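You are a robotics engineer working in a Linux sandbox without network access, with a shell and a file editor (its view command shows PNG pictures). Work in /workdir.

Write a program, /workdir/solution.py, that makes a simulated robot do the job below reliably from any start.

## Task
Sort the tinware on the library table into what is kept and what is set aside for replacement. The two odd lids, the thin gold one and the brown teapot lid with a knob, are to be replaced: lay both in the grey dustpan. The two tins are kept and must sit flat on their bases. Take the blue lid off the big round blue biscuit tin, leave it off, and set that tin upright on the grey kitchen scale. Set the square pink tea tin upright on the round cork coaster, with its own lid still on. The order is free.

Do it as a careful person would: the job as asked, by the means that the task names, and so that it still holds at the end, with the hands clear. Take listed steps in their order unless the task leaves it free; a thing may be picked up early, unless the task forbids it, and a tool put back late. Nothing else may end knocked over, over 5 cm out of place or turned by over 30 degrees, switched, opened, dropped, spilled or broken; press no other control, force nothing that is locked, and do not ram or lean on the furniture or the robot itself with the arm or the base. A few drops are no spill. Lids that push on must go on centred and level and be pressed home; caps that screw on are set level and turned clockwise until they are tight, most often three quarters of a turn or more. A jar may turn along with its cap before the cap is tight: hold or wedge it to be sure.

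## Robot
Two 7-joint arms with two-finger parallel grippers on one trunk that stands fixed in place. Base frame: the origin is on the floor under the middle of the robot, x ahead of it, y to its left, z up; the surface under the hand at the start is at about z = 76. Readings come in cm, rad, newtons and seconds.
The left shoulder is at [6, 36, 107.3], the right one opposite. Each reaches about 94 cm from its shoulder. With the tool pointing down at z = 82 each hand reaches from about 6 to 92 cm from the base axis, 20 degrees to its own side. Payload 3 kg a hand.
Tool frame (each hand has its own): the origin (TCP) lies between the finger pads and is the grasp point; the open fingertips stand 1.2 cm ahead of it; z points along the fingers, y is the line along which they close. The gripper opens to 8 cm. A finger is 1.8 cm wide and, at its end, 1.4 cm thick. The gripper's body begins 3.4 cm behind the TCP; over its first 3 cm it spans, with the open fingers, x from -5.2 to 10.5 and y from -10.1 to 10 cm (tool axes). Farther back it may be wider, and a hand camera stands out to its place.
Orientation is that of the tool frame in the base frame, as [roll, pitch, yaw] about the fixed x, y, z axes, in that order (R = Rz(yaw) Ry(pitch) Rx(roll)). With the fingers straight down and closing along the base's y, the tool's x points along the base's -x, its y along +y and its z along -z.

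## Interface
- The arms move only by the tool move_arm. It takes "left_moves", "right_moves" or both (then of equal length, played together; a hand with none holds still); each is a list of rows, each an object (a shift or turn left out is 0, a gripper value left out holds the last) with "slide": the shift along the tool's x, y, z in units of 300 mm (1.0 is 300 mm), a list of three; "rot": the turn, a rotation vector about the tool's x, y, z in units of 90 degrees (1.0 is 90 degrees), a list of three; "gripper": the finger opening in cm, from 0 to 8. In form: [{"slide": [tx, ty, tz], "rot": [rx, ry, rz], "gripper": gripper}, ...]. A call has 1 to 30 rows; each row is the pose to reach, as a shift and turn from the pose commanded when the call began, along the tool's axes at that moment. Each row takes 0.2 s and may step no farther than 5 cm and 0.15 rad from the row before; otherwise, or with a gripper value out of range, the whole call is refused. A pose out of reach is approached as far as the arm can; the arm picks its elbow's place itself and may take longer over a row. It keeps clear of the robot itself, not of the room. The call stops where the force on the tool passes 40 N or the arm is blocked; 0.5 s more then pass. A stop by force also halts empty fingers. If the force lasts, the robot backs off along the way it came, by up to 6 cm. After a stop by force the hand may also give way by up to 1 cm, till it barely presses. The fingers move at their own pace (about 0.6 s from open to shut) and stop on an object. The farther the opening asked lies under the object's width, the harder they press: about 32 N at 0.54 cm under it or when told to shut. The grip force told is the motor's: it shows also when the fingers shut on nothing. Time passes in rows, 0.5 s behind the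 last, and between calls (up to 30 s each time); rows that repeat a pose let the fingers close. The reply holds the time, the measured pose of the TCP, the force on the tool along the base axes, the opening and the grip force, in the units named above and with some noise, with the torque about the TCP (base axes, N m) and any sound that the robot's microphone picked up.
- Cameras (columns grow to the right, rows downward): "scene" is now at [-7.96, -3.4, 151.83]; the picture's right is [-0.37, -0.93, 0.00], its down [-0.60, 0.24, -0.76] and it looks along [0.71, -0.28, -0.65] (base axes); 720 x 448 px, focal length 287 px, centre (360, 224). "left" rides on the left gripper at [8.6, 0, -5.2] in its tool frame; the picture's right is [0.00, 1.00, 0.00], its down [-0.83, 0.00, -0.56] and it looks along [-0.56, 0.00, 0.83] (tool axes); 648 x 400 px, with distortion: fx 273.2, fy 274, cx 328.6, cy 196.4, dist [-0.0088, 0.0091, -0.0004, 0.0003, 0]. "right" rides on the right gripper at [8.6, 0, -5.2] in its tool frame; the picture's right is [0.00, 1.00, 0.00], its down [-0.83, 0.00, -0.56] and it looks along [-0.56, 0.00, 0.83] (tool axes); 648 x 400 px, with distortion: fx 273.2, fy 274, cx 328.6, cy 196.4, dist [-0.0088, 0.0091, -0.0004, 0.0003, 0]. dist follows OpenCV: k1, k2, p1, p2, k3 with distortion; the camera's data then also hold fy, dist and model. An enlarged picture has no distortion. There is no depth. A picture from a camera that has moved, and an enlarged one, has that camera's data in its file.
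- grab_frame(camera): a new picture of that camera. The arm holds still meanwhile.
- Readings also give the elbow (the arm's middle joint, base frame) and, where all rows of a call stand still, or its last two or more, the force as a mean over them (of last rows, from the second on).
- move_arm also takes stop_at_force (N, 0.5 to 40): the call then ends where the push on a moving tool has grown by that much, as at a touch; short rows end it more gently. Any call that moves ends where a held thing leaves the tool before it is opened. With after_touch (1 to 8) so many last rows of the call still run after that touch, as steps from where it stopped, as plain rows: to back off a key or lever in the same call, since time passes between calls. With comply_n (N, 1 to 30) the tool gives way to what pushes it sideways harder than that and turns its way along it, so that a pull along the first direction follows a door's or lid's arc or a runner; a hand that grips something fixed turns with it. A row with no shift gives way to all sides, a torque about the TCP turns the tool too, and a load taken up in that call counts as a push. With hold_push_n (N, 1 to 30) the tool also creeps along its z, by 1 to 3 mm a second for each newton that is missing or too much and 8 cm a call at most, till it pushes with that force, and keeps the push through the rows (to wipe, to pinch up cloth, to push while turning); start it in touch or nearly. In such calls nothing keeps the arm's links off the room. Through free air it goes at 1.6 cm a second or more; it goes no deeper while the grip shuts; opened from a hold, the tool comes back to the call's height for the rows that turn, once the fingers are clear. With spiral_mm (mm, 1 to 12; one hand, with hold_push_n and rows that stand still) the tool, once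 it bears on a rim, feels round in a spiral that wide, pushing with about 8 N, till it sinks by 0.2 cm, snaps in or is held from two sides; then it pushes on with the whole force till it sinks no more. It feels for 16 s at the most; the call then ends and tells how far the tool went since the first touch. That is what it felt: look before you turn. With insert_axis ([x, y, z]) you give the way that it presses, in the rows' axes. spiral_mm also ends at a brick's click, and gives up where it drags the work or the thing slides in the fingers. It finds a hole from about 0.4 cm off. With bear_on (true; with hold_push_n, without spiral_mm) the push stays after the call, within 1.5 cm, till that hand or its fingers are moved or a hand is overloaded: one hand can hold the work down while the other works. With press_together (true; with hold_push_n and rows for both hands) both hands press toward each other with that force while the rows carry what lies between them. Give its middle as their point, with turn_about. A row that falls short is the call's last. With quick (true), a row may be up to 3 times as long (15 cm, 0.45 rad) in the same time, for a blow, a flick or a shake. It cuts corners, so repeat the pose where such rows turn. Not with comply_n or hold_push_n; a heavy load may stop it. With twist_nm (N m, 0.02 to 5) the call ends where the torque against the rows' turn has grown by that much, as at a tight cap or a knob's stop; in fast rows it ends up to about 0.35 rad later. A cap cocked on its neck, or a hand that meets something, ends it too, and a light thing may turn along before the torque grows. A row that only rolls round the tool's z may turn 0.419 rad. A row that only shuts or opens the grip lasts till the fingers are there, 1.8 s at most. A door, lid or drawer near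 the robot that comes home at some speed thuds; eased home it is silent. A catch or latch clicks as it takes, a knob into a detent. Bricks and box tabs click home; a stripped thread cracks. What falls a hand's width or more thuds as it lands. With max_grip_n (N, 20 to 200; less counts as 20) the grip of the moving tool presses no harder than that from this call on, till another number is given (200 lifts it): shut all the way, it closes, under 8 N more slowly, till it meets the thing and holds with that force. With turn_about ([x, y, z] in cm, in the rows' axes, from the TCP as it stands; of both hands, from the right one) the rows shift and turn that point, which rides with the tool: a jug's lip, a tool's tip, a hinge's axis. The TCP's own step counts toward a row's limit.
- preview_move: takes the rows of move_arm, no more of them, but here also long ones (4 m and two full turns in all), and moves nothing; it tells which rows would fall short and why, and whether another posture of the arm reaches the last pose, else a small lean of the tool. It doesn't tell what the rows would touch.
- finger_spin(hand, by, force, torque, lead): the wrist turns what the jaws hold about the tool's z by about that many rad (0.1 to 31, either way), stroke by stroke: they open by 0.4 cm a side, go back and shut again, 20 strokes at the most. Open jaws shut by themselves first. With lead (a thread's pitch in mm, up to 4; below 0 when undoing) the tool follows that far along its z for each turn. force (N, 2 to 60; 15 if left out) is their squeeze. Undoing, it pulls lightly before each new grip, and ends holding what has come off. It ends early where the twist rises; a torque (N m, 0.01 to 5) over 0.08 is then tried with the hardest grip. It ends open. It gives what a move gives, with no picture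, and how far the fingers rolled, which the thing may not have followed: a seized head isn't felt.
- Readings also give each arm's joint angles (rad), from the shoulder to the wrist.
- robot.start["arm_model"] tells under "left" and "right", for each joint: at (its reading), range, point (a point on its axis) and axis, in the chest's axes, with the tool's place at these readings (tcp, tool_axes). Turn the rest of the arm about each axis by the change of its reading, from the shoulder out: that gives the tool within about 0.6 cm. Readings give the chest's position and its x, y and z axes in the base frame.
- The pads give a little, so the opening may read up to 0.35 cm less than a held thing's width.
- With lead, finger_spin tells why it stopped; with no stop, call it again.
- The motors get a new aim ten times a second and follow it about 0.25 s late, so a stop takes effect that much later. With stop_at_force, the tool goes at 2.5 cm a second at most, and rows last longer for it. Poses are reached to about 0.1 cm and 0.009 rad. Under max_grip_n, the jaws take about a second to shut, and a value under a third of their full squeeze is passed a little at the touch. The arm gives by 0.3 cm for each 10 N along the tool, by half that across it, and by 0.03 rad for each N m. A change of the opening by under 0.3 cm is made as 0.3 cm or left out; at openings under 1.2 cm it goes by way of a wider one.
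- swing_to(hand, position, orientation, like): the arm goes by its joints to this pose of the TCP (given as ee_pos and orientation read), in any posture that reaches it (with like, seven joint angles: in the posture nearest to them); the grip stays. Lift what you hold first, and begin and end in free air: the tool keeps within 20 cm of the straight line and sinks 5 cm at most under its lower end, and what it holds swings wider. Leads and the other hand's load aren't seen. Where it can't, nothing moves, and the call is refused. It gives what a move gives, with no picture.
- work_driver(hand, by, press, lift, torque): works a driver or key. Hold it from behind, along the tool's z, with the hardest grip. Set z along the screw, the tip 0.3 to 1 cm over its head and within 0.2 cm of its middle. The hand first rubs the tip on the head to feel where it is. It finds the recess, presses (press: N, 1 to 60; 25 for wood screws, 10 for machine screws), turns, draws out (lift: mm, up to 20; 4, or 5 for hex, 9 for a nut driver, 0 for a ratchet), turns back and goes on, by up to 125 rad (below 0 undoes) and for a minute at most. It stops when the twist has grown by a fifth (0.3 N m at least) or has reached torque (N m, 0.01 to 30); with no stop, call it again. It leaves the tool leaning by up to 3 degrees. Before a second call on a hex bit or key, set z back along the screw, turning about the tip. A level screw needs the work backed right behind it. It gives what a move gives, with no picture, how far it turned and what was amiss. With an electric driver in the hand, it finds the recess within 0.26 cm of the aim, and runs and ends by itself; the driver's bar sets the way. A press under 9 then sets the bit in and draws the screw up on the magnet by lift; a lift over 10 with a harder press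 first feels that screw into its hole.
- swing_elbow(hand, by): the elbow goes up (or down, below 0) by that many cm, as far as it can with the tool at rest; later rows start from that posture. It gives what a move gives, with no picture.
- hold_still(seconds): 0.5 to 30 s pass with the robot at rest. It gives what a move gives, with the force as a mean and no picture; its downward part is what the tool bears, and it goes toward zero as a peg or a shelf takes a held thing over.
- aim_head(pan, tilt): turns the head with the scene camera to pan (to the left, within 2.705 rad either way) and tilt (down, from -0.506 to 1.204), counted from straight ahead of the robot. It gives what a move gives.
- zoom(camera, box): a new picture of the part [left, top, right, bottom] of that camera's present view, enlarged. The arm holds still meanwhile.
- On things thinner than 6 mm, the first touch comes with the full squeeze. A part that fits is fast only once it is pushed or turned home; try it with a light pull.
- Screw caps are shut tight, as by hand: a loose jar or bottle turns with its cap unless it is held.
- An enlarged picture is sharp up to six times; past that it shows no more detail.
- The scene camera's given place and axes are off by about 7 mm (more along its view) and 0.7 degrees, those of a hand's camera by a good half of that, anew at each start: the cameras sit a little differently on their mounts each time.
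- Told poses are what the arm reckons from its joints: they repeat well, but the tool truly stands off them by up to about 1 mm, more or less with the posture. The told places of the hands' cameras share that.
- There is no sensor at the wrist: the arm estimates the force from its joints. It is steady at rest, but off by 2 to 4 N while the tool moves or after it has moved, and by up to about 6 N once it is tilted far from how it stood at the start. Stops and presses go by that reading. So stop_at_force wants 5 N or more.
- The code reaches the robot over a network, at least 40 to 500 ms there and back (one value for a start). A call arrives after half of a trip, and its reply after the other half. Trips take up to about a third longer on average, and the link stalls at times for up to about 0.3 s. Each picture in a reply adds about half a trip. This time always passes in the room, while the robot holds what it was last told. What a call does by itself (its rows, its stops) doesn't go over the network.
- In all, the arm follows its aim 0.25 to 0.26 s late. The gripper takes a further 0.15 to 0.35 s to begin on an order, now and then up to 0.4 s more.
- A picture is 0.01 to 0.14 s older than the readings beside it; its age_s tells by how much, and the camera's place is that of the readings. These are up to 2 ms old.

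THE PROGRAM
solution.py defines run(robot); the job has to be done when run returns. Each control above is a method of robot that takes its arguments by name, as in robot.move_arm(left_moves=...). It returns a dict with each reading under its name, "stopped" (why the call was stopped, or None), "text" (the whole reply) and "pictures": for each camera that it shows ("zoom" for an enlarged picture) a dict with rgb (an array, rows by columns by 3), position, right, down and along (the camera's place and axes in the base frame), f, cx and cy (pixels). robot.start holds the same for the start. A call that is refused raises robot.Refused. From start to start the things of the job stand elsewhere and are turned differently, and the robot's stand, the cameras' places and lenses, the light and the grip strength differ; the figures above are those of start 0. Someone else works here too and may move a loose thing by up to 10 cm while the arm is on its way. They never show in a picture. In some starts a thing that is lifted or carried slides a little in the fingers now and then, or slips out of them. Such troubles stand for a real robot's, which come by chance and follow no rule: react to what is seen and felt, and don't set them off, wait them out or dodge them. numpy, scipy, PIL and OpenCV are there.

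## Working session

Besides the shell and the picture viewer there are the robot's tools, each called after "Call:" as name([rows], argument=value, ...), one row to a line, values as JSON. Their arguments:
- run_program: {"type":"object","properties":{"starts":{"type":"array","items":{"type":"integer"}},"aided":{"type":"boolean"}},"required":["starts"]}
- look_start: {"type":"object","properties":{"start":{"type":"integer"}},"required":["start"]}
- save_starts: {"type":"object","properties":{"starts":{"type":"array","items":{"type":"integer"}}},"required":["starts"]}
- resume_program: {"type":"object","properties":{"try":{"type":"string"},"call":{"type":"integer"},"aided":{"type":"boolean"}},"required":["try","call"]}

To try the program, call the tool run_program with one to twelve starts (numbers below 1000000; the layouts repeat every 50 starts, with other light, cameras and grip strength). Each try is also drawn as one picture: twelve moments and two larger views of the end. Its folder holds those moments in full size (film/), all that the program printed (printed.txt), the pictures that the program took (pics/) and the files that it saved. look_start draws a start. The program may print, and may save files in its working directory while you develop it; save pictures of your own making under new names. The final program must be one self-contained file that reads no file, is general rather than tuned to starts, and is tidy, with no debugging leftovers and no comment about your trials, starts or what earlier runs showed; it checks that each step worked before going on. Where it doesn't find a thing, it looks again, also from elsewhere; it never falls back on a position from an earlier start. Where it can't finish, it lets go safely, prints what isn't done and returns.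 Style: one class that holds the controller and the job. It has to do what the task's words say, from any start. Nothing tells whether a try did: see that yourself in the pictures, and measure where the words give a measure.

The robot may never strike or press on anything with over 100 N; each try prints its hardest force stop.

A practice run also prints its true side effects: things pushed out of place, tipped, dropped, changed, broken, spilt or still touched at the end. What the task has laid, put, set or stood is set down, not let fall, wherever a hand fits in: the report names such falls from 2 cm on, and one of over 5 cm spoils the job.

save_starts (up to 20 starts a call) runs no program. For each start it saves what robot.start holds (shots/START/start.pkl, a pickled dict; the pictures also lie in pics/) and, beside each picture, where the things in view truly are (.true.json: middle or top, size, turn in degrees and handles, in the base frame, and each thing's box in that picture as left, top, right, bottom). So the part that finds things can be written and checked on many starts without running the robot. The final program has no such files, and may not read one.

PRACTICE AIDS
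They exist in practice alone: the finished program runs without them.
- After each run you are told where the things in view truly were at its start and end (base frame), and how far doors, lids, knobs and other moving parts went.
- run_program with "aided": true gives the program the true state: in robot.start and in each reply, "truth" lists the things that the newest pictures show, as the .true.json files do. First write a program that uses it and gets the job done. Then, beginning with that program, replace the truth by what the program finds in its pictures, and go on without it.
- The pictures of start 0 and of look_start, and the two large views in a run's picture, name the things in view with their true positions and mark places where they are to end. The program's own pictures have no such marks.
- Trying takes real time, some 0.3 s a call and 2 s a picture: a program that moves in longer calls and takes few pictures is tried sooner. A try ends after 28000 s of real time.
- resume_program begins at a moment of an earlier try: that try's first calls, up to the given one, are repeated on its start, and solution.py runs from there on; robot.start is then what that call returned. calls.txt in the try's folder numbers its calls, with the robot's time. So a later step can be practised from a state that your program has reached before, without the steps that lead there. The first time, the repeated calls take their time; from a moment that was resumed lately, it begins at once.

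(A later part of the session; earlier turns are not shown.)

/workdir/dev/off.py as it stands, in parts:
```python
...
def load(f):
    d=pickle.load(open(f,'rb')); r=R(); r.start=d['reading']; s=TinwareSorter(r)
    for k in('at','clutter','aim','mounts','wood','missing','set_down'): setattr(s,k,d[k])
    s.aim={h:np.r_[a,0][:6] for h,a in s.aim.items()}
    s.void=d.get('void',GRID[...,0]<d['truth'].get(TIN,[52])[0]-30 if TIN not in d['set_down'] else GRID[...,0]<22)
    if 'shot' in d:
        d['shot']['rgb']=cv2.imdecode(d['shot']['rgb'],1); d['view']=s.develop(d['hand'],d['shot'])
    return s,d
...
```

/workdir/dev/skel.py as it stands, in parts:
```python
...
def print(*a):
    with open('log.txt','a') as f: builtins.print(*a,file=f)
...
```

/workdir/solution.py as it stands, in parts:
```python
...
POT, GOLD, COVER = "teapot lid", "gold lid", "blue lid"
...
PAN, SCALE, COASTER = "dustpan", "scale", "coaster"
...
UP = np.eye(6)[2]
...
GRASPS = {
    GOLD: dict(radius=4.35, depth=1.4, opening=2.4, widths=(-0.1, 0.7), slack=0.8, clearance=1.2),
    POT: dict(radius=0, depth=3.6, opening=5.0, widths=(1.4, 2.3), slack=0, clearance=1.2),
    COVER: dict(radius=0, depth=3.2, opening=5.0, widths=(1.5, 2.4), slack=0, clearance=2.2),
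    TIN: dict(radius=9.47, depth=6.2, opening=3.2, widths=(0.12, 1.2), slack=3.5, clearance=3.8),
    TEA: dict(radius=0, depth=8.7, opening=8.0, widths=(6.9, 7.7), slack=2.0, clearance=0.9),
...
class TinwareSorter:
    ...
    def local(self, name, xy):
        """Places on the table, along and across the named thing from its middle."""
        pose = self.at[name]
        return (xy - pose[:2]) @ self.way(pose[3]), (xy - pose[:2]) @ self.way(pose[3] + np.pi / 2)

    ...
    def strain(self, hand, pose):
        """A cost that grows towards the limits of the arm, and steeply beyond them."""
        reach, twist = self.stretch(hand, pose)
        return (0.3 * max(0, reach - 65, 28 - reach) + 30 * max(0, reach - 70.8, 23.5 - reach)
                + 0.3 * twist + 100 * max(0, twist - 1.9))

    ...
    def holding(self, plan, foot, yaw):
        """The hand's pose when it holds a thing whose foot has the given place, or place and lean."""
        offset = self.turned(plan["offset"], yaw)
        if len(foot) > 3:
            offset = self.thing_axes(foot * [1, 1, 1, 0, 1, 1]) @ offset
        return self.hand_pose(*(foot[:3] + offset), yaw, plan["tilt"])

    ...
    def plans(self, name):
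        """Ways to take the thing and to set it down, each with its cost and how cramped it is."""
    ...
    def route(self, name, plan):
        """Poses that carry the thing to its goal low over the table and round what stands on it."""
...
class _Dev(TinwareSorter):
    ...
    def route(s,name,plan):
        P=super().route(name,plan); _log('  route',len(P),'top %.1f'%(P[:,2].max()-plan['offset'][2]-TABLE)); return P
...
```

```bash
cd /workdir && sed -n 520,1050p dev/main.py
```

```text
    def find(self, name, views, middle, span, leaning=False):
        """Look for a thing and note its pose; a fainter match will do where it is expected."""
        views = [self.prepared(name, view) for view in views]
        poses = self.scan(name, views, middle, span, leaning)
        known = self.at.get(name)
        if known is not None:
            poses.append(self.polish(name, views, known, 0.5))
        scores = [self.score(name, views, pose)[0] for pose in poses]
        stayed = known is not None and scores[-1] > 0.3 and np.linalg.norm(poses[-1][:2] - known[:2]) < 1.5
        best = -1 if stayed and scores[-1] > max(scores) - 0.1 else np.argmax(scores)
        if scores[best] > (0.6 if name == SCALE else 0.5):
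            self.at[name] = poses[best]
        elif not stayed:
            return False
        self.missing.discard(name)
        return True

    def search(self, name, last):
        """Look from three sides with a hand's camera where the thing was last, then all over the table."""
        spots = list(np.array([(46, 0), (46, -28), (46, 28), (64, -6)]))
        for spot in spots if last is None else [last] + spots:
            hand = "left" if spot[1] > -5 else "right"
            out = spot - [6, 36 * HANDS[hand]]
            views = []
            for turn in (-1.4, 0, 1.4):
                self.travel(hand, self.hand_pose(*spot, CRUISE, np.arctan2(out[1], out[0]) + turn))
                views.append(self.hand_view(hand))
            self.park(hand)
            self.find(name, views, spot, 24 if spot is last else 38)
            if name in LIDS and spot is last:
                # A lid that slipped there may have come to lean on something.
                self.find(name, views, spot, 15, leaning=True)
            if name not in self.missing:
                return

    def survey(self, astray=None):
        """Find every thing anew, the one that went astray from near by, and map all else on the table."""
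        for hand in HANDS:
            self.park(hand)
        views = self.head_views()
        lost, last = set(self.missing), {name: pose[:2] for name, pose in self.at.items()}
        for name in OUTLINES:
            if not self.find(name, views, (60, 0), 62):
                self.missing.add(name)
        for name in OUTLINES:
            if name == astray or name in self.missing - lost and not self.covered(name):
                self.search(name, last.get(name))
        self.missing -= {name for name in self.missing if self.covered(name)}
        self.map_clutter(views)

    def covered(self, name):
        """Whether the thing is a base that lies hidden under what was set on it."""
        return any(JOB[load] == name and load in self.set_down and self.apart(load, name) < 3
                   for load in (TIN, TEA))

    # ------------------------------------------------------------------ planning

    def map_clutter(self, views):
        """Over each place, the height up to which no view shows bare wood or a known thing."""
        masks = []
        for view in views:
            bare = cv2.medianBlur(cv2.inRange(view["tone"], *COLOURS["wood"]), 5)
            for name in set(self.at) - self.missing:
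                self.paint(view, bare, self.solid(name, 1.0), 255)
            _, labels, stats, _ = cv2.connectedComponentsWithStats(bare)
            masks.append(np.uint8((bare > 0) & (stats[labels, cv2.CC_STAT_AREA] > 2500)))
        self.clutter = np.full(GRID.shape[:2], TABLE)
        filled = True
        for height in range(26):
            sights = [self.sample(view, mask, self.raised(GRID, TABLE + height))
                      for view, mask in zip(views, masks)]
            filled &= ~np.any([seen & (bare > 0) for bare, seen in sights], 0)
            self.clutter += filled
        # In front of the table there is no wood either, but nothing stands there.
        self.void = (self.clutter > TABLE) & (GRID[..., 0] < 33)
        self.clutter[self.void] = TABLE

    def relief(self, without):
        """The height of whatever stands at each place, but for the named thing."""
        heights = self.clutter.copy()
        for name in set(self.at) - self.missing - {without}:
            along, across = self.local(name, GRID)
            across, radius = np.abs(across), np.hypot(along, across)
            if name == PAN:
                wall = np.where((along < -7) | (across > 11.3), np.interp(along, [-3, 13.5], [5.2, 0.8]), 0.4)
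                top = np.maximum(wall * ((along > -9) & (along < 13.5) & (across < 12.5)),
                                 6.8 * ((along > -21) & (along < -8) & (across < 1.8)))
            elif name == SCALE:
                top = 2.0 * ((np.abs(along + 1.8) < 11.5) & (across < 9))
            else:
                top = (SIZES[name][1] + SIZES[name][0] * np.hypot(*self.at[name][4:])) * (radius <= SIZES[name][0])
            if name == COVER:
                top[radius < 1.3] += 1.6
            heights = np.where(top > 0, np.maximum(heights, self.at[name][2] + top), heights)
        return heights

    @staticmethod
    def widened(heights, radius):
        line = np.arange(-int(radius), int(radius) + 1)
        return cv2.dilate(heights, np.uint8(np.hypot(*np.meshgrid(line, line)) <= radius))

    @staticmethod
    def under(heights, points):
        return ndimage.map_coordinates(heights, (points[:, :2] - GRID[0, 0]).T, order=0, mode="nearest")

    def headroom(self, heights, pose, opening):
        tips = [(x, side * (opening / 2 + 1.4), 0.3) for x in (-0.9, 0.9) for side in (-1, 1)]
        points = pose[:3] + (GRIPPER_BODY + tips) @ self.tool_axes(pose).T
        return (points[:, 2] - self.under(heights, points)).min()

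    def holding(self, plan, foot, yaw):
        """The hand's pose when it holds a thing whose foot has the given place, or place and lean."""
        offset = self.turned(plan["offset"], yaw)
        if len(foot) > 3:
            offset = self.thing_axes(foot * [1, 1, 1, 0, 1, 1]) @ offset
        return self.hand_pose(*(foot[:3] + offset), yaw, plan["tilt"])

    def aside(self, pose, side):
        return pose + self.hand_pose(*(side * SLIDE * self.way(pose[3])), 0)

    def goals(self, name):
        """The places where the thing's foot may be set down, the best first."""
        if self.leans(name):
            away = self.downhill(name) / np.linalg.norm(self.downhill(name))
            return [self.at[name][:3] + np.r_[(SIZES[name][0] + 0.7) * away, 0.3]]
        if name == COVER:
            room = ndimage.distance_transform_edt((self.relief(COVER) <= TABLE) & ~self.void)
            wish = self.at[TIN][:2] + [-6, 24]
            cost = np.linalg.norm(GRID - wish, axis=-1) + 10 * np.maximum(0, 13 - room)
            cost += 100 * (np.linalg.norm(GRID - self.at[TIN][:2], axis=-1) < 22)
            return [np.r_[GRID[np.unravel_index(cost.argmin(), cost.shape)], TABLE]]
        # The tin keeps clear of the tare button, and the lids lie side by side.
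        places = {TEA: [(0, 0, 0.6)], TIN: [(0.3, 0.5, 1.8), (-1.0, 1.7, 1.8)]}.get(
            name, [(0.5, 5, 0.35), (0.5, -5, 0.35), (3.5, 6.5, 0.35), (3.5, -6.5, 0.35)])
        base = self.at[JOB[name]]
        goals = [base[:3] + self.turned(place, base[3]) for place in places]
        other = {POT: GOLD, GOLD: POT}.get(name)
        if other in self.at:
            gaps = [min(9.3, np.linalg.norm(goal[:2] - self.at[other][:2])) for goal in goals]
            goals = [goal for goal, gap in zip(goals, gaps) if gap == max(gaps)]
        return goals

    def plans(self, name):
        """Ways to take the thing and to set it down, each with its cost and how cramped it is."""
        thing, grasp, heights = self.at[name], GRASPS[name], self.relief(name)
        near, wide = self.widened(heights, 1), self.widened(heights, 3)
        floor = self.widened(heights, SIZES[name][0] - 0.5)

        def trouble(plan, pose):
            cramped, tight = (max(0, 0.3 - self.headroom(tops, pose, plan["opening"])) for tops in (near, wide))
            strain = max(self.strain(plan["hand"], pose), self.strain(plan["hand"], pose + 4 * UP))
            return np.array([20 * cramped + 0.5 * tight + strain, cramped])

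        def access(plan, foot, yaw):
            pose = self.holding(plan, foot, yaw)
            there = trouble(plan, pose)
            if name == TEA:
                return min((*(there + trouble(plan, self.aside(pose, side)) + [side / 4, 0]), side)
                           for side in (-1, 1))
            if foot is thing:
                # A leaning thing is taken with the jaws closing across its slope and the camera facing it.
                there[0] += 20 * abs(thing[4:] @ self.way(yaw)) + 2 * self.downhill(name) @ self.way(yaw)
            if foot is thing and name == GOLD and self.apart(GOLD, COVER) < 10:
                # A finger that came down on the overhanging side would tip the lid.
                there[0] += 5 * max(0, np.linalg.norm(pose[:2] - self.at[COVER][:2]) - 8.8)
            return (*(2 * there), 0)

        ends = np.arange(-12, 12) * np.pi / 12
        starts = self.wrap(thing[3], np.pi / 2) + np.arange(-2, 3) * np.pi / 2 if name == TEA else ends
        tilts = (0, -0.4, 0.4) if name == POT else (0,)
        plans = []
        for hand, tilt, side in itertools.product(HANDS, tilts, {-grasp["radius"], grasp["radius"]}):
            plan = dict(grasp, hand=hand, tilt=tilt, offset=np.array([0, side, grasp["depth"] + abs(tilt) / 2]))
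            takes = {yaw: access(plan, thing, yaw) for yaw in starts}
            for rank, goal in enumerate(self.goals(name)):
                leaves = {yaw: access(plan, goal, yaw) for yaw in ends}
                taken = max(0, self.under(floor, goal[None])[0] - goal[2] - 0.3)
                cost = 100 * taken + 8 * abs(tilt) + rank
                plans += [dict(plan, goal=goal, start=start, end=end, entry=take[2], exit=leave[2],
                               cost=cost + take[0] + leave[0] + 0.8 * abs(end - start),
                               cramped=taken + take[1] + leave[1])
                          for start, take in takes.items() for end, leave in leaves.items()]
        return plans

    def choose(self, name):
        """The cheapest plan that the arm can follow and that differs from those tried, or None."""
        failed = list(self.tried[name])

        def likeness(plan, old):
            turns = sum(abs(plan[yaw] - old[yaw]) < 0.4 for yaw in ("start", "end"))
            return (plan["hand"] == old["hand"]) * (1 + 2 * turns)

        plans = self.plans(name)
        for _ in range(12):
            plan = min(plans, key=lambda plan: plan["cost"] + sum(likeness(plan, old) for old in failed))
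            if self.feasible(name, plan):
                return plan
            failed.append(plan)
        return None

    def feasible(self, name, plan):
        hand = plan["hand"]
        take = self.holding(plan, self.at[name], plan["start"])
        leave = self.holding(plan, plan["goal"], plan["end"])
        entry, exit_ = self.aside(take, plan["entry"]), self.aside(leave, plan["exit"])
        above = [self.within_reach(hand, np.r_[pose[:2], CRUISE, pose[3:]])
                 for pose in ((self.aim[hand] + entry) / 2, entry, (take + leave) / 2, exit_)]
        rows = [self.row(hand, pose) for pose in (*above[:2], entry, take, above[2] - 12 * UP, leave, exit_, above[3])]
        try:
            return "short" not in self.robot.preview_move(**{hand + "_moves": rows})["text"]
        except self.robot.Refused:
            return False

    @staticmethod
    def curves(start, end):
        """Straight, bowed and S-shaped ways between two places, in steps of about 2 cm."""
        line, share = end - start, np.linspace(0, 1, 60)
        across = np.array([-line[1], line[0]]) / max(np.linalg.norm(line), 1)
        for bow, swerve in itertools.product((0, -4, 4, -8, 8, -13, 13, -19, 19), (0, -4, 4, -8, 8)):
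            astray = bow * np.sin(np.pi * share) + swerve * np.sin(2 * np.pi * share)
            curve = start + np.outer(share, line) + np.outer(astray, across)
            run = np.r_[0, np.cumsum(np.linalg.norm(np.diff(curve, axis=0), axis=1))]
            marks = np.r_[np.arange(0, run[-1] - 0.3, 2), run[-1]]
            yield np.transpose([np.interp(marks, run, axis) for axis in curve.T])

    def route(self, name, plan):
        """Poses that carry the thing to its goal low over the table and round what stands on it."""
        hand, heights, clearance = plan["hand"], self.relief(name), plan["clearance"]
        floor, walls = self.widened(heights, SIZES[name][0] + 1.2), self.widened(heights, 1.5)
        # Should the thing slip, it had better not land on another one or near the table's edge.
        hazard = 2 * (floor - TABLE) + 3 * (floor > TABLE) + 10 * self.widened(np.float64(self.void), 9)
        hazard += 300 * self.widened(np.float64(self.void), 3)
        here = self.aim[hand]
        start = here[:3] - self.turned(plan["offset"], here[3])
        routes = []
        for xy in self.curves(start[:2], plan["goal"][:2]):
            share = np.linspace(0, 1, len(xy))
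            feet = np.c_[xy, self.under(floor, xy) + clearance]
            feet[[0, -1], 2] = start[2], plan["goal"][2] + clearance
            poses = np.array([self.holding(plan, foot, here[3] + part * (plan["end"] - here[3]))
                              for foot, part in zip(feet, share)])
            poses[1:-1, 2] += [max(0, 1 - self.headroom(walls, pose, 0)) for pose in poses[1:-1]]
            gaps = np.abs(np.subtract.outer(*[np.arange(len(share))] * 2))
            poses[:, 2] = (poses[:, 2] - 2.0 * np.maximum(0, gaps - 1)).max(1)
            cost = (poses[:, 2] - plan["offset"][2] - TABLE + 1 + self.under(hazard, xy)).sum()
            routes.append((cost + sum(max(0, self.strain(hand, pose) - 3) for pose in poses), poses))
        return min(routes, key=lambda route: route[0])[1]

    # ------------------------------------------------------------------ handling

    def grasp_pose(self, name, plan):
        turn = self.wrap(self.at[name][3] - plan["start"], np.pi / 2) if name == TEA else 0
        return self.holding(plan, self.at[name], plan["start"] + turn)

    def close_in(self, name, plan):
        """Look twice from just above the thing to refine its pose; tell whether it lies as planned."""
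        hand, planned = plan["hand"], self.at[name].copy()
        views = [self.prepared(name, self.hand_view(hand))]
        if not self.find(name, views, planned[:2], 12) or np.linalg.norm(self.at[name][:2] - planned[:2]) > 1.5:
            return False
        if not self.move(hand, self.aside(self.grasp_pose(name, plan), plan["entry"]) + 6 * UP, pace=2):
            return False
        views.append(self.prepared(name, self.hand_view(hand)))
        level = self.polish(name, views, self.at[name], 0.4)
        leaning = self.polish(name, views, level, 0.8, free=True)
        askew = abs(leaning[2] - level[2]) > 0.9 or np.hypot(*leaning[4:]) > 0.15
        better = self.score(name, views, leaning)[0] > self.score(name, views, level)[0] + 0.1
        self.at[name] = leaning if askew and better else level
        return not self.leans(name) and all(self.shows(name, view, self.at[name]) for view in views)

    def descend(self, name, plan):
        """Lower the open fingers to the height of the grasp; tell whether they got there."""
        hand, entry = plan["hand"], self.aside(self.grasp_pose(name, plan), plan["entry"])
        if not self.move(hand, np.r_[entry[:2], entry[2] + 6, entry[3:]], pace=1):
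            return False
        if name not in (GOLD, COVER):
            return self.move(hand, entry, pace=0.4, guard=7)
        # These are shallow to take, so the fingertips feel for their tops.
        return abs(self.touch(hand, entry[2], 0.9)) < 0.8 and self.move(hand, self.aim[hand] + 0.12 * UP)

    def approach(self, name, plan):
        """Come down on the thing from above; tell whether the fingers are round it."""
        hand = plan["hand"]
        if not (self.close_in(name, plan) and self.descend(name, plan)
                and self.shows(name, self.prepared(name, self.hand_view(hand)), self.at[name])):
            return False
        return name != TEA or self.move(hand, self.grasp_pose(name, plan), pace=0.4, guard=7)

    def gripping(self, plan):
        least, most = plan["widths"]
        lost = "left the tool" in (self.reading["stopped"] or "")
        return least < self.reading[plan["hand"] + "_width"] < most and not lost

    def seated(self, name, plan):
        """See how the thing sits in the fingers and note that in the plan; tell whether it is safe there."""
        here, view = self.sensed(plan["hand"]), self.prepared(name, self.hand_view(plan["hand"]))
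        across, down = (axis.ravel() for axis in np.meshgrid(np.arange(-2.5, 2.55, 0.1),
                                                             np.arange(-0.3, plan["slack"], 0.1)))
        side = np.sign(plan["offset"][1])
        offsets = np.c_[across, side * np.sqrt(np.abs(plan["radius"] ** 2 - across ** 2)), plan["depth"] + down]
        # A wall that has slid down to the fingertips lets the thing droop.
        poses = np.c_[np.zeros((len(down), 4)), np.outer(0.1 * side * np.maximum(0, down - 1.7), self.way(here[3]))]
        poses[:, :3] = here[:3] - np.einsum("nij,nj->ni", self.thing_axes(poses), self.turned(offsets, here[3]))
        poses[:, 3] = here[3]
        scores = self.score(name, [view], poses, 0.1, 0.1)
        best = (scores - 0.02 * np.linalg.norm(offsets - plan["offset"], axis=1)).argmax()
        if scores[best] < 0.3:
            # The gold lid's rim is too thin to tell by the jaws, so it has to be seen.
            return name != GOLD
        plan["offset"] = offsets[best]
        return down[best] < 1.65

    def in_hand(self, name, plan):
        """Tell whether the thing is safely held, and note where it is or where it was lost."""
        held = self.gripping(plan) and (not plan["slack"] or self.seated(name, plan))
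        here = self.sensed(plan["hand"])
        self.at[name] = np.r_[here[:3] - self.turned(plan["offset"], here[3]), here[3], 0, 0]
        return held

    def carry(self, name, plan):
        """Bring the held thing over its goal; tell whether it got there."""
        hand, depth = plan["hand"], plan["offset"][2]
        if np.linalg.norm(self.at[name][:2] - plan["goal"][:2]) < 2.5:
            return True
        poses = self.route(name, plan)
        # A tin that slides in the fingers may drag unfelt, so its hold is looked at every few cm.
        legs, pace = (1, 3.0) if name in LIDS else (len(poses) // 2, 1.2)
        for leg in np.array_split(poses, legs):
            sag = max(0, plan["offset"][2] - depth)
            if name == TIN:
                # The tin droops when it slides or when it spreads the fingers.
                sag = 1.5 * sag + max(0, 11 * (self.reading[hand + "_width"] - 0.35))
            if not (self.move(hand, *(leg + sag * UP), pace=pace) and self.in_hand(name, plan)):
                return False
        return True

    def lower(self, name, plan):
        """Bring the held thing down onto its goal; tell whether it rests there."""
        hand = plan["hand"]
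        pose = self.holding(plan, plan["goal"], plan["end"])
        self.move(hand, np.r_[pose[:2], self.aim[hand][2], pose[3:]], pace=0.5, guard=8)
        return np.linalg.norm(self.aim[hand][:2] - pose[:2]) < 1.5 and self.touch(hand, pose[2], 1.3) < 1.5

    def let_go(self, name, plan):
        """Open the fingers and take the hand clear; tell whether the thing stayed behind."""
        hand = plan["hand"]
        if name != TEA:
            self.grip(hand, plan["opening"])
        elif self.reading[hand + "_width"] > 5:
            self.grip(hand, plan["opening"])
            pose = self.aim[hand].copy()
            pose[2] = min(pose[2], self.rest_height(TEA, pose[:2]) + plan["depth"])
            self.move(hand, pose, pace=0.2, guard=6)
            self.move(hand, self.aside(self.aim[hand], plan["exit"]), pace=0.6)
            # A tin that stands askew may jam between the open jaws and come along.
            self.grip(hand, 0)
            if self.gripping(plan):
                return False
        self.at[name][2:] = self.rest_height(name, self.at[name][:2]), self.at[name][3], 0, 0
        self.move(hand, self.aim[hand] + 4.5 * UP, pace=1)
        return True

    def deliver(self, name, plan):
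        """Carry the held thing to the plan's goal and leave it there; tell whether that worked."""
        if not (self.carry(name, plan) and self.lower(name, plan)):
            return False
        self.at[name] = np.r_[plan["goal"], plan["end"], 0, 0]
        return self.let_go(name, plan)

    def lay_flat(self, name, plan):
        """Draw a leaning lid off what props it up, and let it settle."""
        hand = plan["hand"]
        self.descend(name, plan)
        self.grip(hand, 0)
        self.move(hand, self.aim[hand] + self.hand_pose(*(plan["goal"] - self.at[name][:3])), pace=0.5, guard=8)
        self.at[name][:2] = plan["goal"][:2]
        self.let_go(name, plan)

    def transfer(self, name, plan):
        """Take the thing under the hand to its place; however it goes, the hand ends empty and clear."""
        hand = plan["hand"]
        if not self.approach(name, plan):
            if name == TEA and self.aim[hand][2] < self.at[TEA][2] + 12:
                self.move(hand, self.aside(self.aim[hand], plan["entry"]), pace=0.6, guard=10)
            return
        back = dict(goal=self.at[name][:3].copy(), end=self.aim[hand][3], exit=plan["entry"])
        self.grip(hand, 0)
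        if self.gripping(plan):
            self.move(hand, self.aim[hand] + plan["clearance"] * UP, pace=0.4)
        if self.in_hand(name, plan) and self.deliver(name, plan):
            self.set_down.add(name)
        else:
            self.put_back(name, dict(plan, **back))

    def put_back(self, name, plan):
        """Return what is still held to where it was taken, or else set it down on the spot."""
        for _ in range(3):
            if self.in_hand(name, plan) and self.deliver(name, plan):
                return
            if self.gripping(plan):
                self.touch(plan["hand"], self.rest_height(name, self.at[name][:2]) + plan["offset"][2], 1.3)
            if self.let_go(name, plan):
                return

    # ------------------------------------------------------------------ the job

    def in_place(self, name):
        if name in self.missing or JOB[name] in self.missing:
            return False
        if name == COVER:
            return self.apart(COVER, TIN) > 19
        along, across = self.local(JOB[name], self.at[name][:2])
        if JOB[name] == PAN:
            return -4 < along < 5.5 and abs(across) < 8
        return np.hypot(along, across) < (1.3 if name == TEA else 3.0)

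    def due(self, name):
        """Whether the step is still to do, all that it needs is found, and nothing lies on the thing."""
        if name in self.set_down and self.in_place(name):
            return False
        if len(self.tried[name]) >= TRIES or self.missing & {name, JOB[name] or TIN}:
            return False
        return not any(self.at[load][2] > self.at[name][2] + 1 and self.apart(load, name) < SIZES[name][0]
                       for load in set(JOB) - self.missing)

    def next_step(self):
        """The first step that is due and leaves the hand room, or else the least cramped one.

        A step that has failed three times waits for the others, which may clear its way.
        """
        steps = []
        for name in sorted(filter(self.due, JOB), key=lambda name: len(self.tried[name]) // 3):
            plan = self.choose(name)
            if plan and plan["cramped"] < 0.3:
                return name, plan
            if plan:
                steps.append((name, plan))
        return min(steps, key=lambda step: step[1]["cramped"], default=None)

    def attempt(self, name, plan):
        """One try at a step; the next survey tells whether it worked."""
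        self.tried[name].append(plan)
        self.set_down.discard(name)
        self.grip(plan["hand"], plan["opening"])
        if not self.travel(plan["hand"], self.grasp_pose(name, plan) + 14 * UP):
            return
        if self.leans(name):
            self.lay_flat(name, plan)
        else:
            self.transfer(name, plan)

    def run(self):
        self.calibrate()
        self.survey()
        for name, plan in iter(self.next_step, None):
            self.attempt(name, plan)
            self.survey(astray=name if name in LIDS and name not in self.set_down else None)
        undone = [f"the {name} is not " + (f"in its place on the {base}" if base else "off its tin")
                  for name, base in JOB.items() if not self.in_place(name)]
        print("Not done: " + "; ".join(undone) if undone else "The tinware is sorted.")


def run(robot):
    TinwareSorter(robot).run()
```

View /workdir/runs/029_start201/film.png

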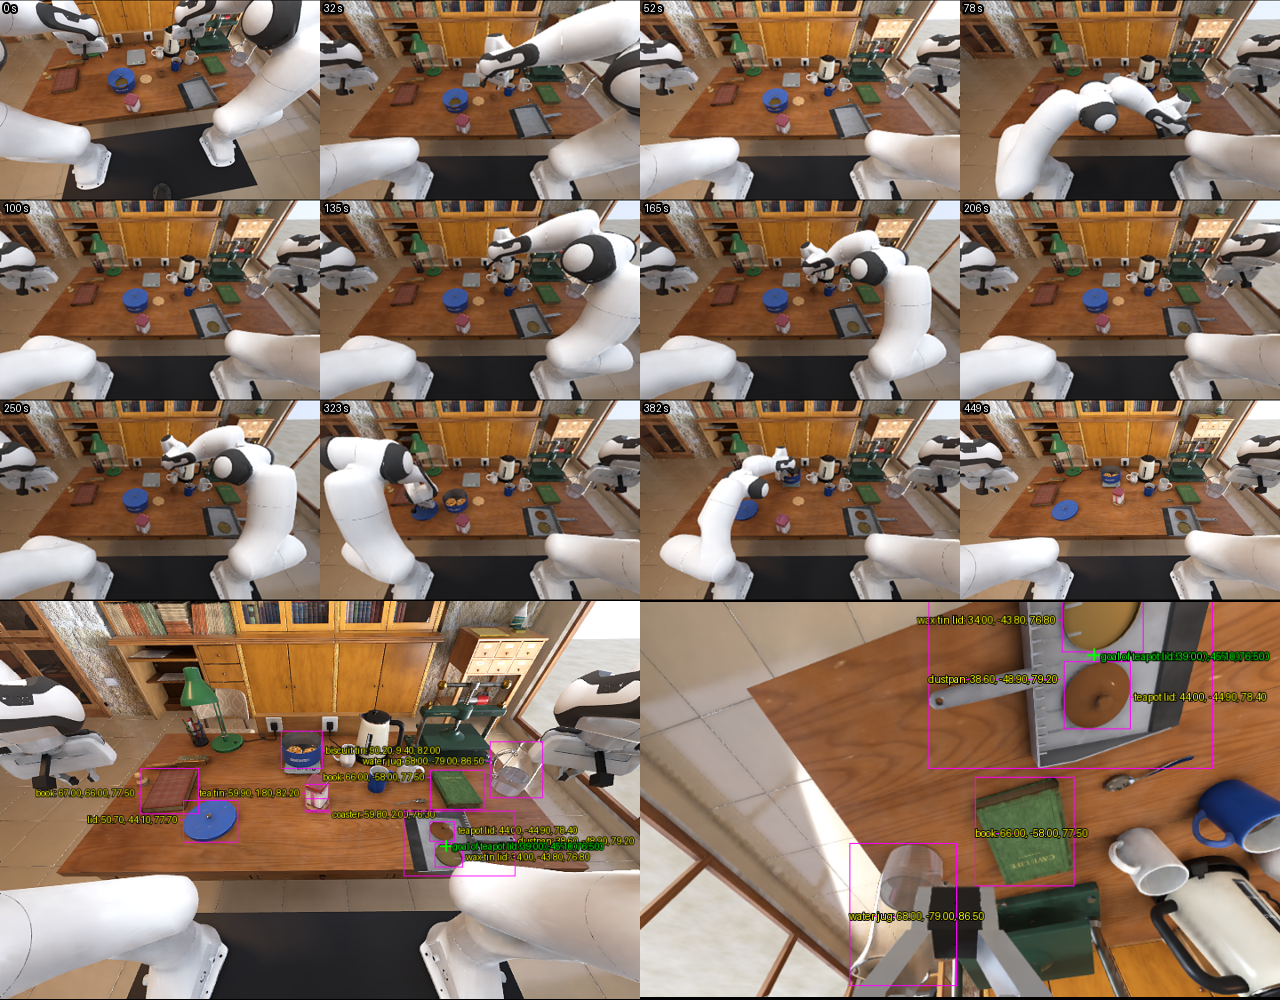

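```bash
cd /workdir && sed -n 66,104p runs/029_start201/calls.txt | cut -c1-260; cat dev/off.py; cat dev/tail.py; ls runs/029_start201/pics | head -80
```

```text
66 148.4 s swing_elbow
67 150.0 s swing_to
68 156.2 s preview_move
69 157.2 s move_arm
70 163.8 s move_arm
71 164.8 s move_arm
72 164.8 s grab_frame
73 166.9 s move_arm
74 167.0 s grab_frame
75 168.2 s move_arm
76 172.0 s move_arm
77 172.1 s grab_frame
78 173.8 s move_arm
79 175.3 s move_arm
80 181.8 s move_arm
81 182.6 s move_arm
82 183.3 s move_arm
83 184.3 s move_arm
84 185.7 s move_arm
85 192.2 s move_arm
86 192.9 s move_arm
87 193.7 s move_arm
88 195.2 s move_arm
89 196.7 s move_arm
90 198.1 s move_arm
91 199.6 s move_arm
92 206.2 s move_arm
93 207.6 s move_arm
94 207.7 s zoom
95 207.8 s zoom
96 222.3 s move_arm
97 222.4 s grab_frame
98 225.7 s move_arm
99 225.7 s grab_frame
100 229.0 s move_arm
101 229.0 s grab_frame
102 233.8 s move_arm
103 234.7 s swing_elbow
104 236.5 s swing_to
import sys,pickle,glob,cv2,numpy as np
sys.path.insert(0,'/workdir/dev')
from main import *
class R: pass
def load(f):
    d=pickle.load(open(f,'rb')); r=R(); r.start=d['reading']; s=TinwareSorter(r)
    for k in('at','clutter','aim','mounts','wood','missing','set_down'): setattr(s,k,d[k])
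    s.aim={h:np.r_[a,0][:6] for h,a in s.aim.items()}
    s.void=d.get('void',GRID[...,0]<d['truth'].get(TIN,[52])[0]-30 if TIN not in d['set_down'] else GRID[...,0]<22)
    if 'shot' in d:
        d['shot']['rgb']=cv2.imdecode(d['shot']['rgb'],1); d['view']=s.develop(d['hand'],d['shot'])
    return s,d
def draw(s,d,name,poses,view=None):
    shot=d['shot']; v=view or d['view']
    im=cv2.undistort(shot['rgb'],v['lens'],np.array(shot['dist'],float))[:,:,::-1].copy()
    im[v['clear']==0]//=2
    for pose,c in zip(poses,[(0,255,0),(0,0,255),(255,255,0)]):
        for o in OUTLINES[name]:
            P=pose[:3]+(s.ring(o)[0]+o[3])@s.thing_axes(pose).T
            for u in s.project(v,P): cv2.circle(im,tuple(int(x) for x in u),2,c,-1)
    return im
def tpose(d,name):
    return np.r_[d['truth'][name][:4],0,0]
import json,os
def head(run,state,k=0):
    """k-th pair of head zooms of a run, with a saved state"""
    s,d=load(state); Z=sorted(glob.glob(run+'/pics/*_zoom.png'))[2:]
    vs=[]
    for f in Z[2*k:2*k+2]:
        c=json.load(open(f[:-3]+'json')); c['rgb']=cv2.imread(f)[:,:,::-1]
        c.setdefault('position',c.get('pos')); v=s.develop('scene',c); v['rgb']=c['rgb']; vs.append(v)
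    return s,d,vs
def over(s,v,name,poses,im=None):
    im=v['rgb'][:,:,::-1].copy() if im is None else im
    for pose,c in zip(poses,[(0,255,0),(0,0,255),(255,255,0)]):
        for o in OUTLINES[name]:
            for u in s.project(v,pose[:3]+(s.ring(o,2)[0]+o[3])@s.thing_axes(pose).T): cv2.circle(im,tuple(int(round(x)) for x in u),1,c,-1)
    return im
def crop(s,v,im,p,half,k=2):
    u=s.project(v,np.array(p,float)).astype(int); x0,y0=max(0,u[0]-half),max(0,u[1]-half)
    out=np.zeros((2*half,2*half,3),np.uint8); c=im[y0:y0+2*half,x0:x0+2*half]; out[:c.shape[0],:c.shape[1]]=c
    return cv2.resize(out,None,fx=k,fy=k,interpolation=cv2.INTER_CUBIC)


# ---- development tail: logging only
import pickle as _pk, json as _json, time as _time, traceback as _tb
_KEY={'wax tin lid':GOLD,'teapot lid':POT,'biscuit tin':TIN,'tea tin':TEA,'dustpan':PAN,'kitchen scale pan':SCALE,'coaster':COASTER}
_INJECT=[]
def _log(*a):
    with open('log.txt','a') as f: print(*a,file=f)
def _r(x,n=2): return np.round(np.asarray(x,float),n).tolist()
class _Spy:
    def __init__(s,robot):
        s.r=robot; s.start=robot.start; s.Refused=robot.Refused; s.n=0; s.was=robot.start; s.truth={}; s.pics={}; s.busy=None; s.tag=''; s.note(robot.start)
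    def note(s,r):
        for t in r.get('truth',[]):
            n=t['name']
            if n=='dustpan' and 'top' not in t: continue
            k=(COVER if t['size'][0]>15 else 'tealid') if n=='lid' else _KEY.get(n)
            if not k: continue
            p=np.r_[t['top'][:2],TABLE] if 'top' in t else np.r_[t['centre'][:2],t['foot_top_z'][0]]
            p=np.r_[p,np.radians(t['yaw'])+(np.pi/2 if k==SCALE else 0),t.get('tilt',0)]
            if k in s.truth and k not in(s.busy,'tealid') and np.linalg.norm(p[:3]-s.truth[k][:3])>0.6: _log('  !! moved',k,_r(s.truth[k]),_r(p),'call',s.n,s.tag)
            s.truth[k]=p
        if r.get('pictures') and s.n:
            s.pics[s.n]=dict(tag=s.tag,truth={k:v.tolist() for k,v in s.truth.items()},**{k:_r(r[k],4) for k in r if k.endswith(('_ee_pos','_orientation','_width'))}); _json.dump(s.pics,open('truth.json','w'))
    def __getattr__(s,what):
        def call(**kw):
            was=s.was
            try: r=getattr(s.r,what)(**kw)
            except s.Refused as e: _log('  REFUSED',what,str(e)[:200]); raise
            s.n+=1; s.note(r); s.last=r
            if 'limit' in (r.get('stopped') or ''): _log('  HARD',what,r['stopped'][:120],'call',s.n,s.tag)
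            if what=='preview_move' and 'short' in r['text']: _log('  preview',r['text'][:140])
            if what in('swing_to','swing_elbow'): _log('  SWING',what,kw['hand'],r['stopped'],_r(was[kw['hand']+'_joint angles'],1),'->',_r(r[kw['hand']+'_joint angles'],1),r[kw['hand']+'_ee_pos'],'call',s.n)
            if 'left_joint angles' in r: s.was=r
            return r
        return call
class _Dev(TinwareSorter):
    def err(s,name,p=None):
        t=s.robot.truth.get(name); p=s.at.get(name) if p is None else p
        if t is None or p is None: return 'n/a'
        return _r(p[:3]-t[:3]),*(['yaw',_r(np.degrees(s.wrap(p[3]-t[3],PERIODS[name])),1)] if name in PERIODS and len(p)>3 else []),*(["tilt",float(t[4])] if t[4] else [])
    def carry(s,name,plan):
        if not hasattr(s,'inject'): s.inject=list(_INJECT); s.rng=np.random.default_rng()
        s.fuse=None
        if name in s.inject and np.linalg.norm(s.at[name][:2]-plan['goal'][:2])>2.5:
            P=TinwareSorter.route(s,name,plan); I=np.arange(1,len(P))
            if 'EDGE' in s.inject:
                F=np.array([p[:3]-s.turned(plan['offset'],p[3]) for p in P[1:]])
                if name==COVER: r=np.linalg.norm(F[:,:2]-s.at[TIN][:2],axis=1); I=I[(r>10)&(r<18)]
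                elif name==TIN: al,ac=s.local(SCALE,F[:,:2]); I=I[(al>-21)&(al<-11)]
                else:
                    al,ac=s.local(PAN,F[:,:2]); ac=abs(ac); I=I[(np.minimum(np.where(ac<14,abs(al+8),9),np.where((al>-10)&(al<12),abs(ac-12),9))<3.3)]
            if len(I): s.inject.remove(name); s.fuse=int(s.rng.choice(I))
        r=super().carry(name,plan); s.fuse=None; return r
    def move(s,hand,*path,**kw):
        if getattr(s,'fuse',None) is not None:
            if s.fuse<=len(path):
                super().move(hand,*path[:s.fuse],**kw); s.fuse=None
                s.grip(hand,min(8,s.reading[hand+'_width']+0.8)); s.grip(hand,0)
                s.reading=dict(s.reading,stopped='the held thing left the tool' if s.reading[hand+'_width']<0.1 else None); _log('  INJECT drop at',_r(s.aim[hand]),'call',s.robot.n); return False
            s.fuse-=len(path)
        ok=super().move(hand,*path,**kw)
        if not ok and not(kw.get('guard') and kw.get('pace')==0.1 and 'as much as was asked' in (s.reading['stopped'] or '')):
            _log('  STOP',hand,kw,'at',_r(s.aim[hand]),'to',_r(path[-1]),s.reading['stopped'] or s.reading['text'][:250].replace('\n',' '),'call',s.robot.n,s.robot.tag)
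        return ok
    def touch(s,hand,h,sp):
        r=super().touch(hand,h,sp); _log('  touch %.2f'%r); return r
    def fit_mounts(s,m):
        super().fit_mounts(m); _log('mounts',sum(len(p[0][1]) for p in m),*[_r(v) for v in s.mounts.values()])
    def find(s,name,views,middle,span,leaning=False):
        t0=_time.time(); ok=super().find(name,views,middle,span,leaning); t=s.robot.truth.get(name)
        sc=s.score(name,[s.prepared(name,v) for v in views],s.at[name])[0] if name in s.at else 0
        s.found.append('%s %.2f'%(name,sc))
        if leaning or not ok or (t is not None and np.linalg.norm(s.at[name][:2]-t[:2])>0.8): _log('  FIND',name,*(['LEAN %.0fs'%(_time.time()-t0),name in s.at and _r(np.degrees(s.at[name][4:]),0)] if leaning else []),views[0]['camera'],ok,'%.2f'%sc,s.err(name),'call',s.robot.n,s.robot.tag)
        return ok
    def survey(s,astray=None):
        s.robot.tag='survey'; s.found=[]; super().survey(astray); s.robot.busy=None; _log('survey t=%.0f call %d'%(s.reading['time'],s.robot.n),', '.join(s.found),s.missing or '')
        cv2.imwrite('relief_%03d.png'%s.robot.n,np.uint8(np.clip((s.relief(None)-TABLE)*12,0,255))[::-1,::-1])
    def dump(s,what,**kw):
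        _pk.dump(dict(at=s.at,clutter=s.clutter,void=s.void,aim=s.aim,mounts=s.mounts,wood=s.wood,missing=s.missing,set_down=s.set_down,truth=s.robot.truth,reading={k:v for k,v in s.reading.items() if k not in('pictures','truth')},**kw),open('%s_%03d.pkl'%(what,s.robot.n),'wb'))
    def hand_view(s,hand):
        v=super().hand_view(hand)
        if s.robot.tag:
            shot=dict(s.robot.last['pictures'][hand]); shot['rgb']=cv2.imencode('.png',np.asarray(shot['rgb']))[1]; s.dump('view',shot=shot,hand=hand,tag=s.robot.tag)
        return v
    def choose(s,name):
        s.dump('plan',name=name)
        p=super().choose(name); _log('plan',name,p and {k:(p[k] if k=='hand' else _r(p[k])) for k in('hand','tilt','offset','goal','start','end','entry','exit','cost','cramped')}); return p
    def approach(s,name,plan):
        s.robot.tag='approach '+name; ok=super().approach(name,plan); _log('  approach',ok,s.err(name),s.seen(),'call',s.robot.n); s.robot.busy=name; return ok
    def in_hand(s,name,plan):
        s.robot.tag='held '+name; ok=super().in_hand(name,plan); h=plan['hand']; here=s.sensed(h)
        _log('  in_hand',ok,'w',s.reading[h+'_width'],'f',s.reading[h+'_grip_force'],_r(plan['offset']),s.err(name,here[:3]-s.turned(plan['offset'],here[3])) if name in(GOLD,TIN,TEA) else '',s.seen(),'call',s.robot.n); return ok
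    def shows(s,name,view,pose):
        sc=s.score(name,[view],pose,doubt=0.1)[0]; ok=super().shows(name,view,pose); s.sh=getattr(s,'sh',[])+['%.2f'%sc+('H' if ok and sc<=0.3 else '')]; return ok
    def lay_flat(s,name,plan):
        s.robot.busy=name; s.robot.tag='flat '+name; super().lay_flat(name,plan); _log('  lay_flat done call',s.robot.n)
    def let_go(s,name,plan):
        if s.robot.tag.startswith('flat'): _log('  flat w',s.reading[plan['hand']+'_width'],s.reading[plan['hand']+'_grip_force'])
        return super().let_go(name,plan)
    def score(s,name,views,poses,slack=0.15,doubt=1.0):
        r=super().score(name,views,poses,slack,doubt)
        if slack==0.1: s.sh=getattr(s,'sh',[])+['%.2f'%r.max()]
        return r
    def seen(s):
        r=' '.join(getattr(s,'sh',[])); s.sh=[]; return 'shows '+r if r else ''
    def route(s,name,plan):
        P=super().route(name,plan); _log('  route',len(P),'top %.1f'%(P[:,2].max()-plan['offset'][2]-TABLE)); return P
    def run(s):
        if 'LIDSONLY' in _INJECT: s.tried[TIN]=s.tried[TEA]=[None]*TRIES
        super().run(); T=s.robot.truth
        if all(k in T for k in OUTLINES):
            s.at={k:v for k,v in T.items()}
            _log('END',*['%s %s z%.1f t%d'%(k,_r(s.local(b or TIN,T[k][:2]),1),T[k][2],T[k][4]) for k,b in JOB.items()],'tealid',_r(T['tealid'][:3]-T[TEA][:3]) if 'tealid' in T else '')
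def run(robot):
    try: _Dev(_Spy(robot)).run()
    except Exception: _log(_tb.format_exc()); raise
000_left.json
000_left.png
000_right.json
000_right.png
000_scene.json
000_scene.png
006_left.json
006_left.png
009_left.json
009_left.png
011_left.json
011_left.png
015_right.json
015_right.png
018_right.json
018_right.png
020_right.json
020_right.png
023_scene.json
023_scene.png
024_zoom.json
024_zoom.png
025_zoom.json
025_zoom.png
026_zoom.json
026_zoom.png
027_zoom.json
027_zoom.png
032_left.json
032_left.png
035_left.json
035_left.png
041_left.json
041_left.png
045_left.json
045_left.png
049_left.json
049_left.png
060_zoom.json
060_zoom.png
061_zoom.json
061_zoom.png
068_right.json
068_right.png
070_right.json
070_right.png
073_zoom.json
073_zoom.png
074_zoom.json
074_zoom.png
077_right.json
077_right.png
079_right.json
079_right.png
081_right.json
081_right.png
092_right.json
092_right.png
094_right.json
094_right.png
097_right.json
097_right.png
118_zoom.json
118_zoom.png
119_zoom.json
119_zoom.png
122_right.json
122_right.png
124_right.json
124_right.png
126_right.json
126_right.png
136_right.json
136_right.png
138_right.json
138_right.png
141_right.json
141_right.png
154_zoom.json
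154_zoom.png
```

```bash
cd /workdir && cat > dev/probe201.py <<'EOF'
import numpy as np, json
def run(robot):
    r=robot.start
    print({k:r[k] for k in r if k.startswith('right_')})
    g=robot.grab_frame(camera='right'); g['pictures']['right']['rgb']
    for t in g['truth']:
        if t['name'] in('teapot lid','dustpan'): print(t)
    g=robot.zoom(camera='scene',box=[330,130,600,330]); g['pictures']['zoom']['rgb']
    for t in g['truth']:
        if t['name'] in('teapot lid','dustpan'): print(t)
EOF
cp dev/probe201.py solution.py
cat > /tmp/r.py <<'EOF'
import sys; sys.path.insert(0,'/workdir/dev')
from off import *
s,d=load('/workdir/runs/029_start201/plan_067.pkl')
p=min(s.plans(POT),key=lambda p:p['cost'])
print({k:np.round(v,2) if not isinstance(v,(str,tuple)) else v for k,v in p.items()})
print({k:np.round(v,2) for k,v in s.at.items()})
plan=dict(GRASPS[POT],hand='right',tilt=0.4,offset=np.array([0,0,3.8]),goal=np.array([44.68,-35.47,76.35]),start=2.09,end=1.05)
s.aim['right']=s.holding(plan,s.at[POT],2.09)+1.2*UP
P=s.route(POT,plan)
for q in P: print(np.round(q,2),np.round(s.local(PAN,q[:2]),1),round(s.strain('right',q),1))
EOF
python3 /tmp/r.py
```

```text
{'radius': np.int64(0), 'depth': np.float64(3.6), 'opening': np.float64(5.0), 'widths': (1.4, 2.3), 'slack': np.int64(0), 'clearance': np.float64(1.2), 'hand': 'right', 'tilt': np.float64(0.4), 'offset': array([0. , 0. , 3.8]), 'goal': array([ 44.68, -35.47,  76.35]), 'start': np.float64(2.09), 'end': np.float64(1.05), 'entry': np.int64(0), 'exit': np.int64(0), 'cost': np.float64(23.36), 'cramped': np.float64(0.0)}
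{'tea tin': array([34.24, 12.05, 76.  , -0.47,  0.  ,  0.  ]), 'biscuit tin': array([57.15, 19.94, 76.  ,  0.  ,  0.  ,  0.  ]), 'blue lid': array([57.24, 19.95, 83.1 ,  0.  ,  0.  ,  0.  ]), 'dustpan': array([ 39.76, -36.51,  76.  ,   1.68,   0.  ,   0.  ]), 'scale': array([ 8.983e+01,  8.820e+00,  7.600e+01, -1.000e-02,  0.000e+00,
        0.000e+00]), 'gold lid': array([ 34.54, -36.21,  76.35,   0.26,   0.  ,   0.  ]), 'teapot lid': array([ 73.12, -12.49,  76.  ,   0.  ,   0.  ,   0.  ]), 'coaster': array([59.93,  1.96, 76.  ,  0.  ,  0.  ,  0.  ])}
[ 73.12 -12.49  81.     2.09   0.4    0.  ] [ 20.3 -35.8] 0.5
[ 71.24 -11.82  81.     2.05   0.4    0.  ] [ 21.2 -34. ] 0.5
[ 69.35 -11.16  81.     2.02   0.4    0.  ] [ 22.  -32.2] 0.5
[ 67.46 -10.51  81.     1.98   0.4    0.  ] [ 22.9 -30.3] 0.4
[65.56 -9.88 81.    1.94  0.4   0.  ] [ 23.7 -28.5] 0.4
[63.65 -9.29 81.    1.9   0.4   0.  ] [ 24.5 -26.7] 0.4
[61.73 -8.74 81.6   1.87  0.4   0.  ] [ 25.2 -24.8] 0.4
[59.79 -8.25 81.6   1.83  0.4   0.  ] [ 25.9 -23. ] 0.4
[57.83 -7.83 81.6   1.79  0.4   0.  ] [ 26.6 -21.1] 0.4
[55.85 -7.53 81.6   1.76  0.4   0.  ] [ 27.1 -19.1] 0.3
[53.86 -7.36 81.    1.72  0.4   0.  ] [ 27.5 -17.2] 0.3
[51.86 -7.41 81.    1.68  0.4   0.  ] [ 27.6 -15.2] 0.3
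[49.9  -7.75 81.    1.64  0.4   0.  ] [ 27.5 -13.2] 0.3
[48.04 -8.48 81.    1.61  0.4   0.  ] [ 27.  -11.3] 0.3
[46.44 -9.67 81.    1.57  0.4   0.  ] [26.  -9.5] 0.3
[ 45.21 -11.24  81.     1.53   0.4    0.  ] [24.5 -8.1] 0.3
[ 44.37 -13.05  81.     1.5    0.4    0.  ] [22.8 -7.1] 0.2
[ 43.83 -14.97  81.     1.46   0.4    0.  ] [21.  -6.4] 0.2
[ 43.52 -16.95  81.4    1.42   0.4    0.  ] [19.  -5.8] 0.2
[ 43.36 -18.94  81.4    1.38   0.4    0.  ] [17.1 -5.5] 0.2
[ 43.33 -20.94  81.4    1.35   0.4    0.  ] [15.1 -5.2] 0.2
[ 43.38 -22.94  81.4    1.31   0.4    0.  ] [13.1 -5.1] 0.2
[ 43.5  -24.94  81.4    1.27   0.4    0.  ] [11.1 -5. ] 0.2
[ 43.67 -26.93  81.4    1.24   0.4    0.  ] [ 9.1 -4.9] 0.3
[ 43.87 -28.92  81.4    1.2    0.4    0.  ] [ 7.1 -4.9] 0.3
[ 44.1  -30.91  81.4    1.16   0.4    0.  ] [ 5.1 -4.9] 0.3
[ 44.35 -32.89  81.4    1.12   0.4    0.  ] [ 3.1 -5. ] 0.3
[ 44.6  -34.87  81.4    1.09   0.4    0.  ] [ 1.1 -5. ] 0.3
[ 44.68 -35.47  81.4    1.05   0.4    0.  ] [ 0.5 -5. ] 0.3
```

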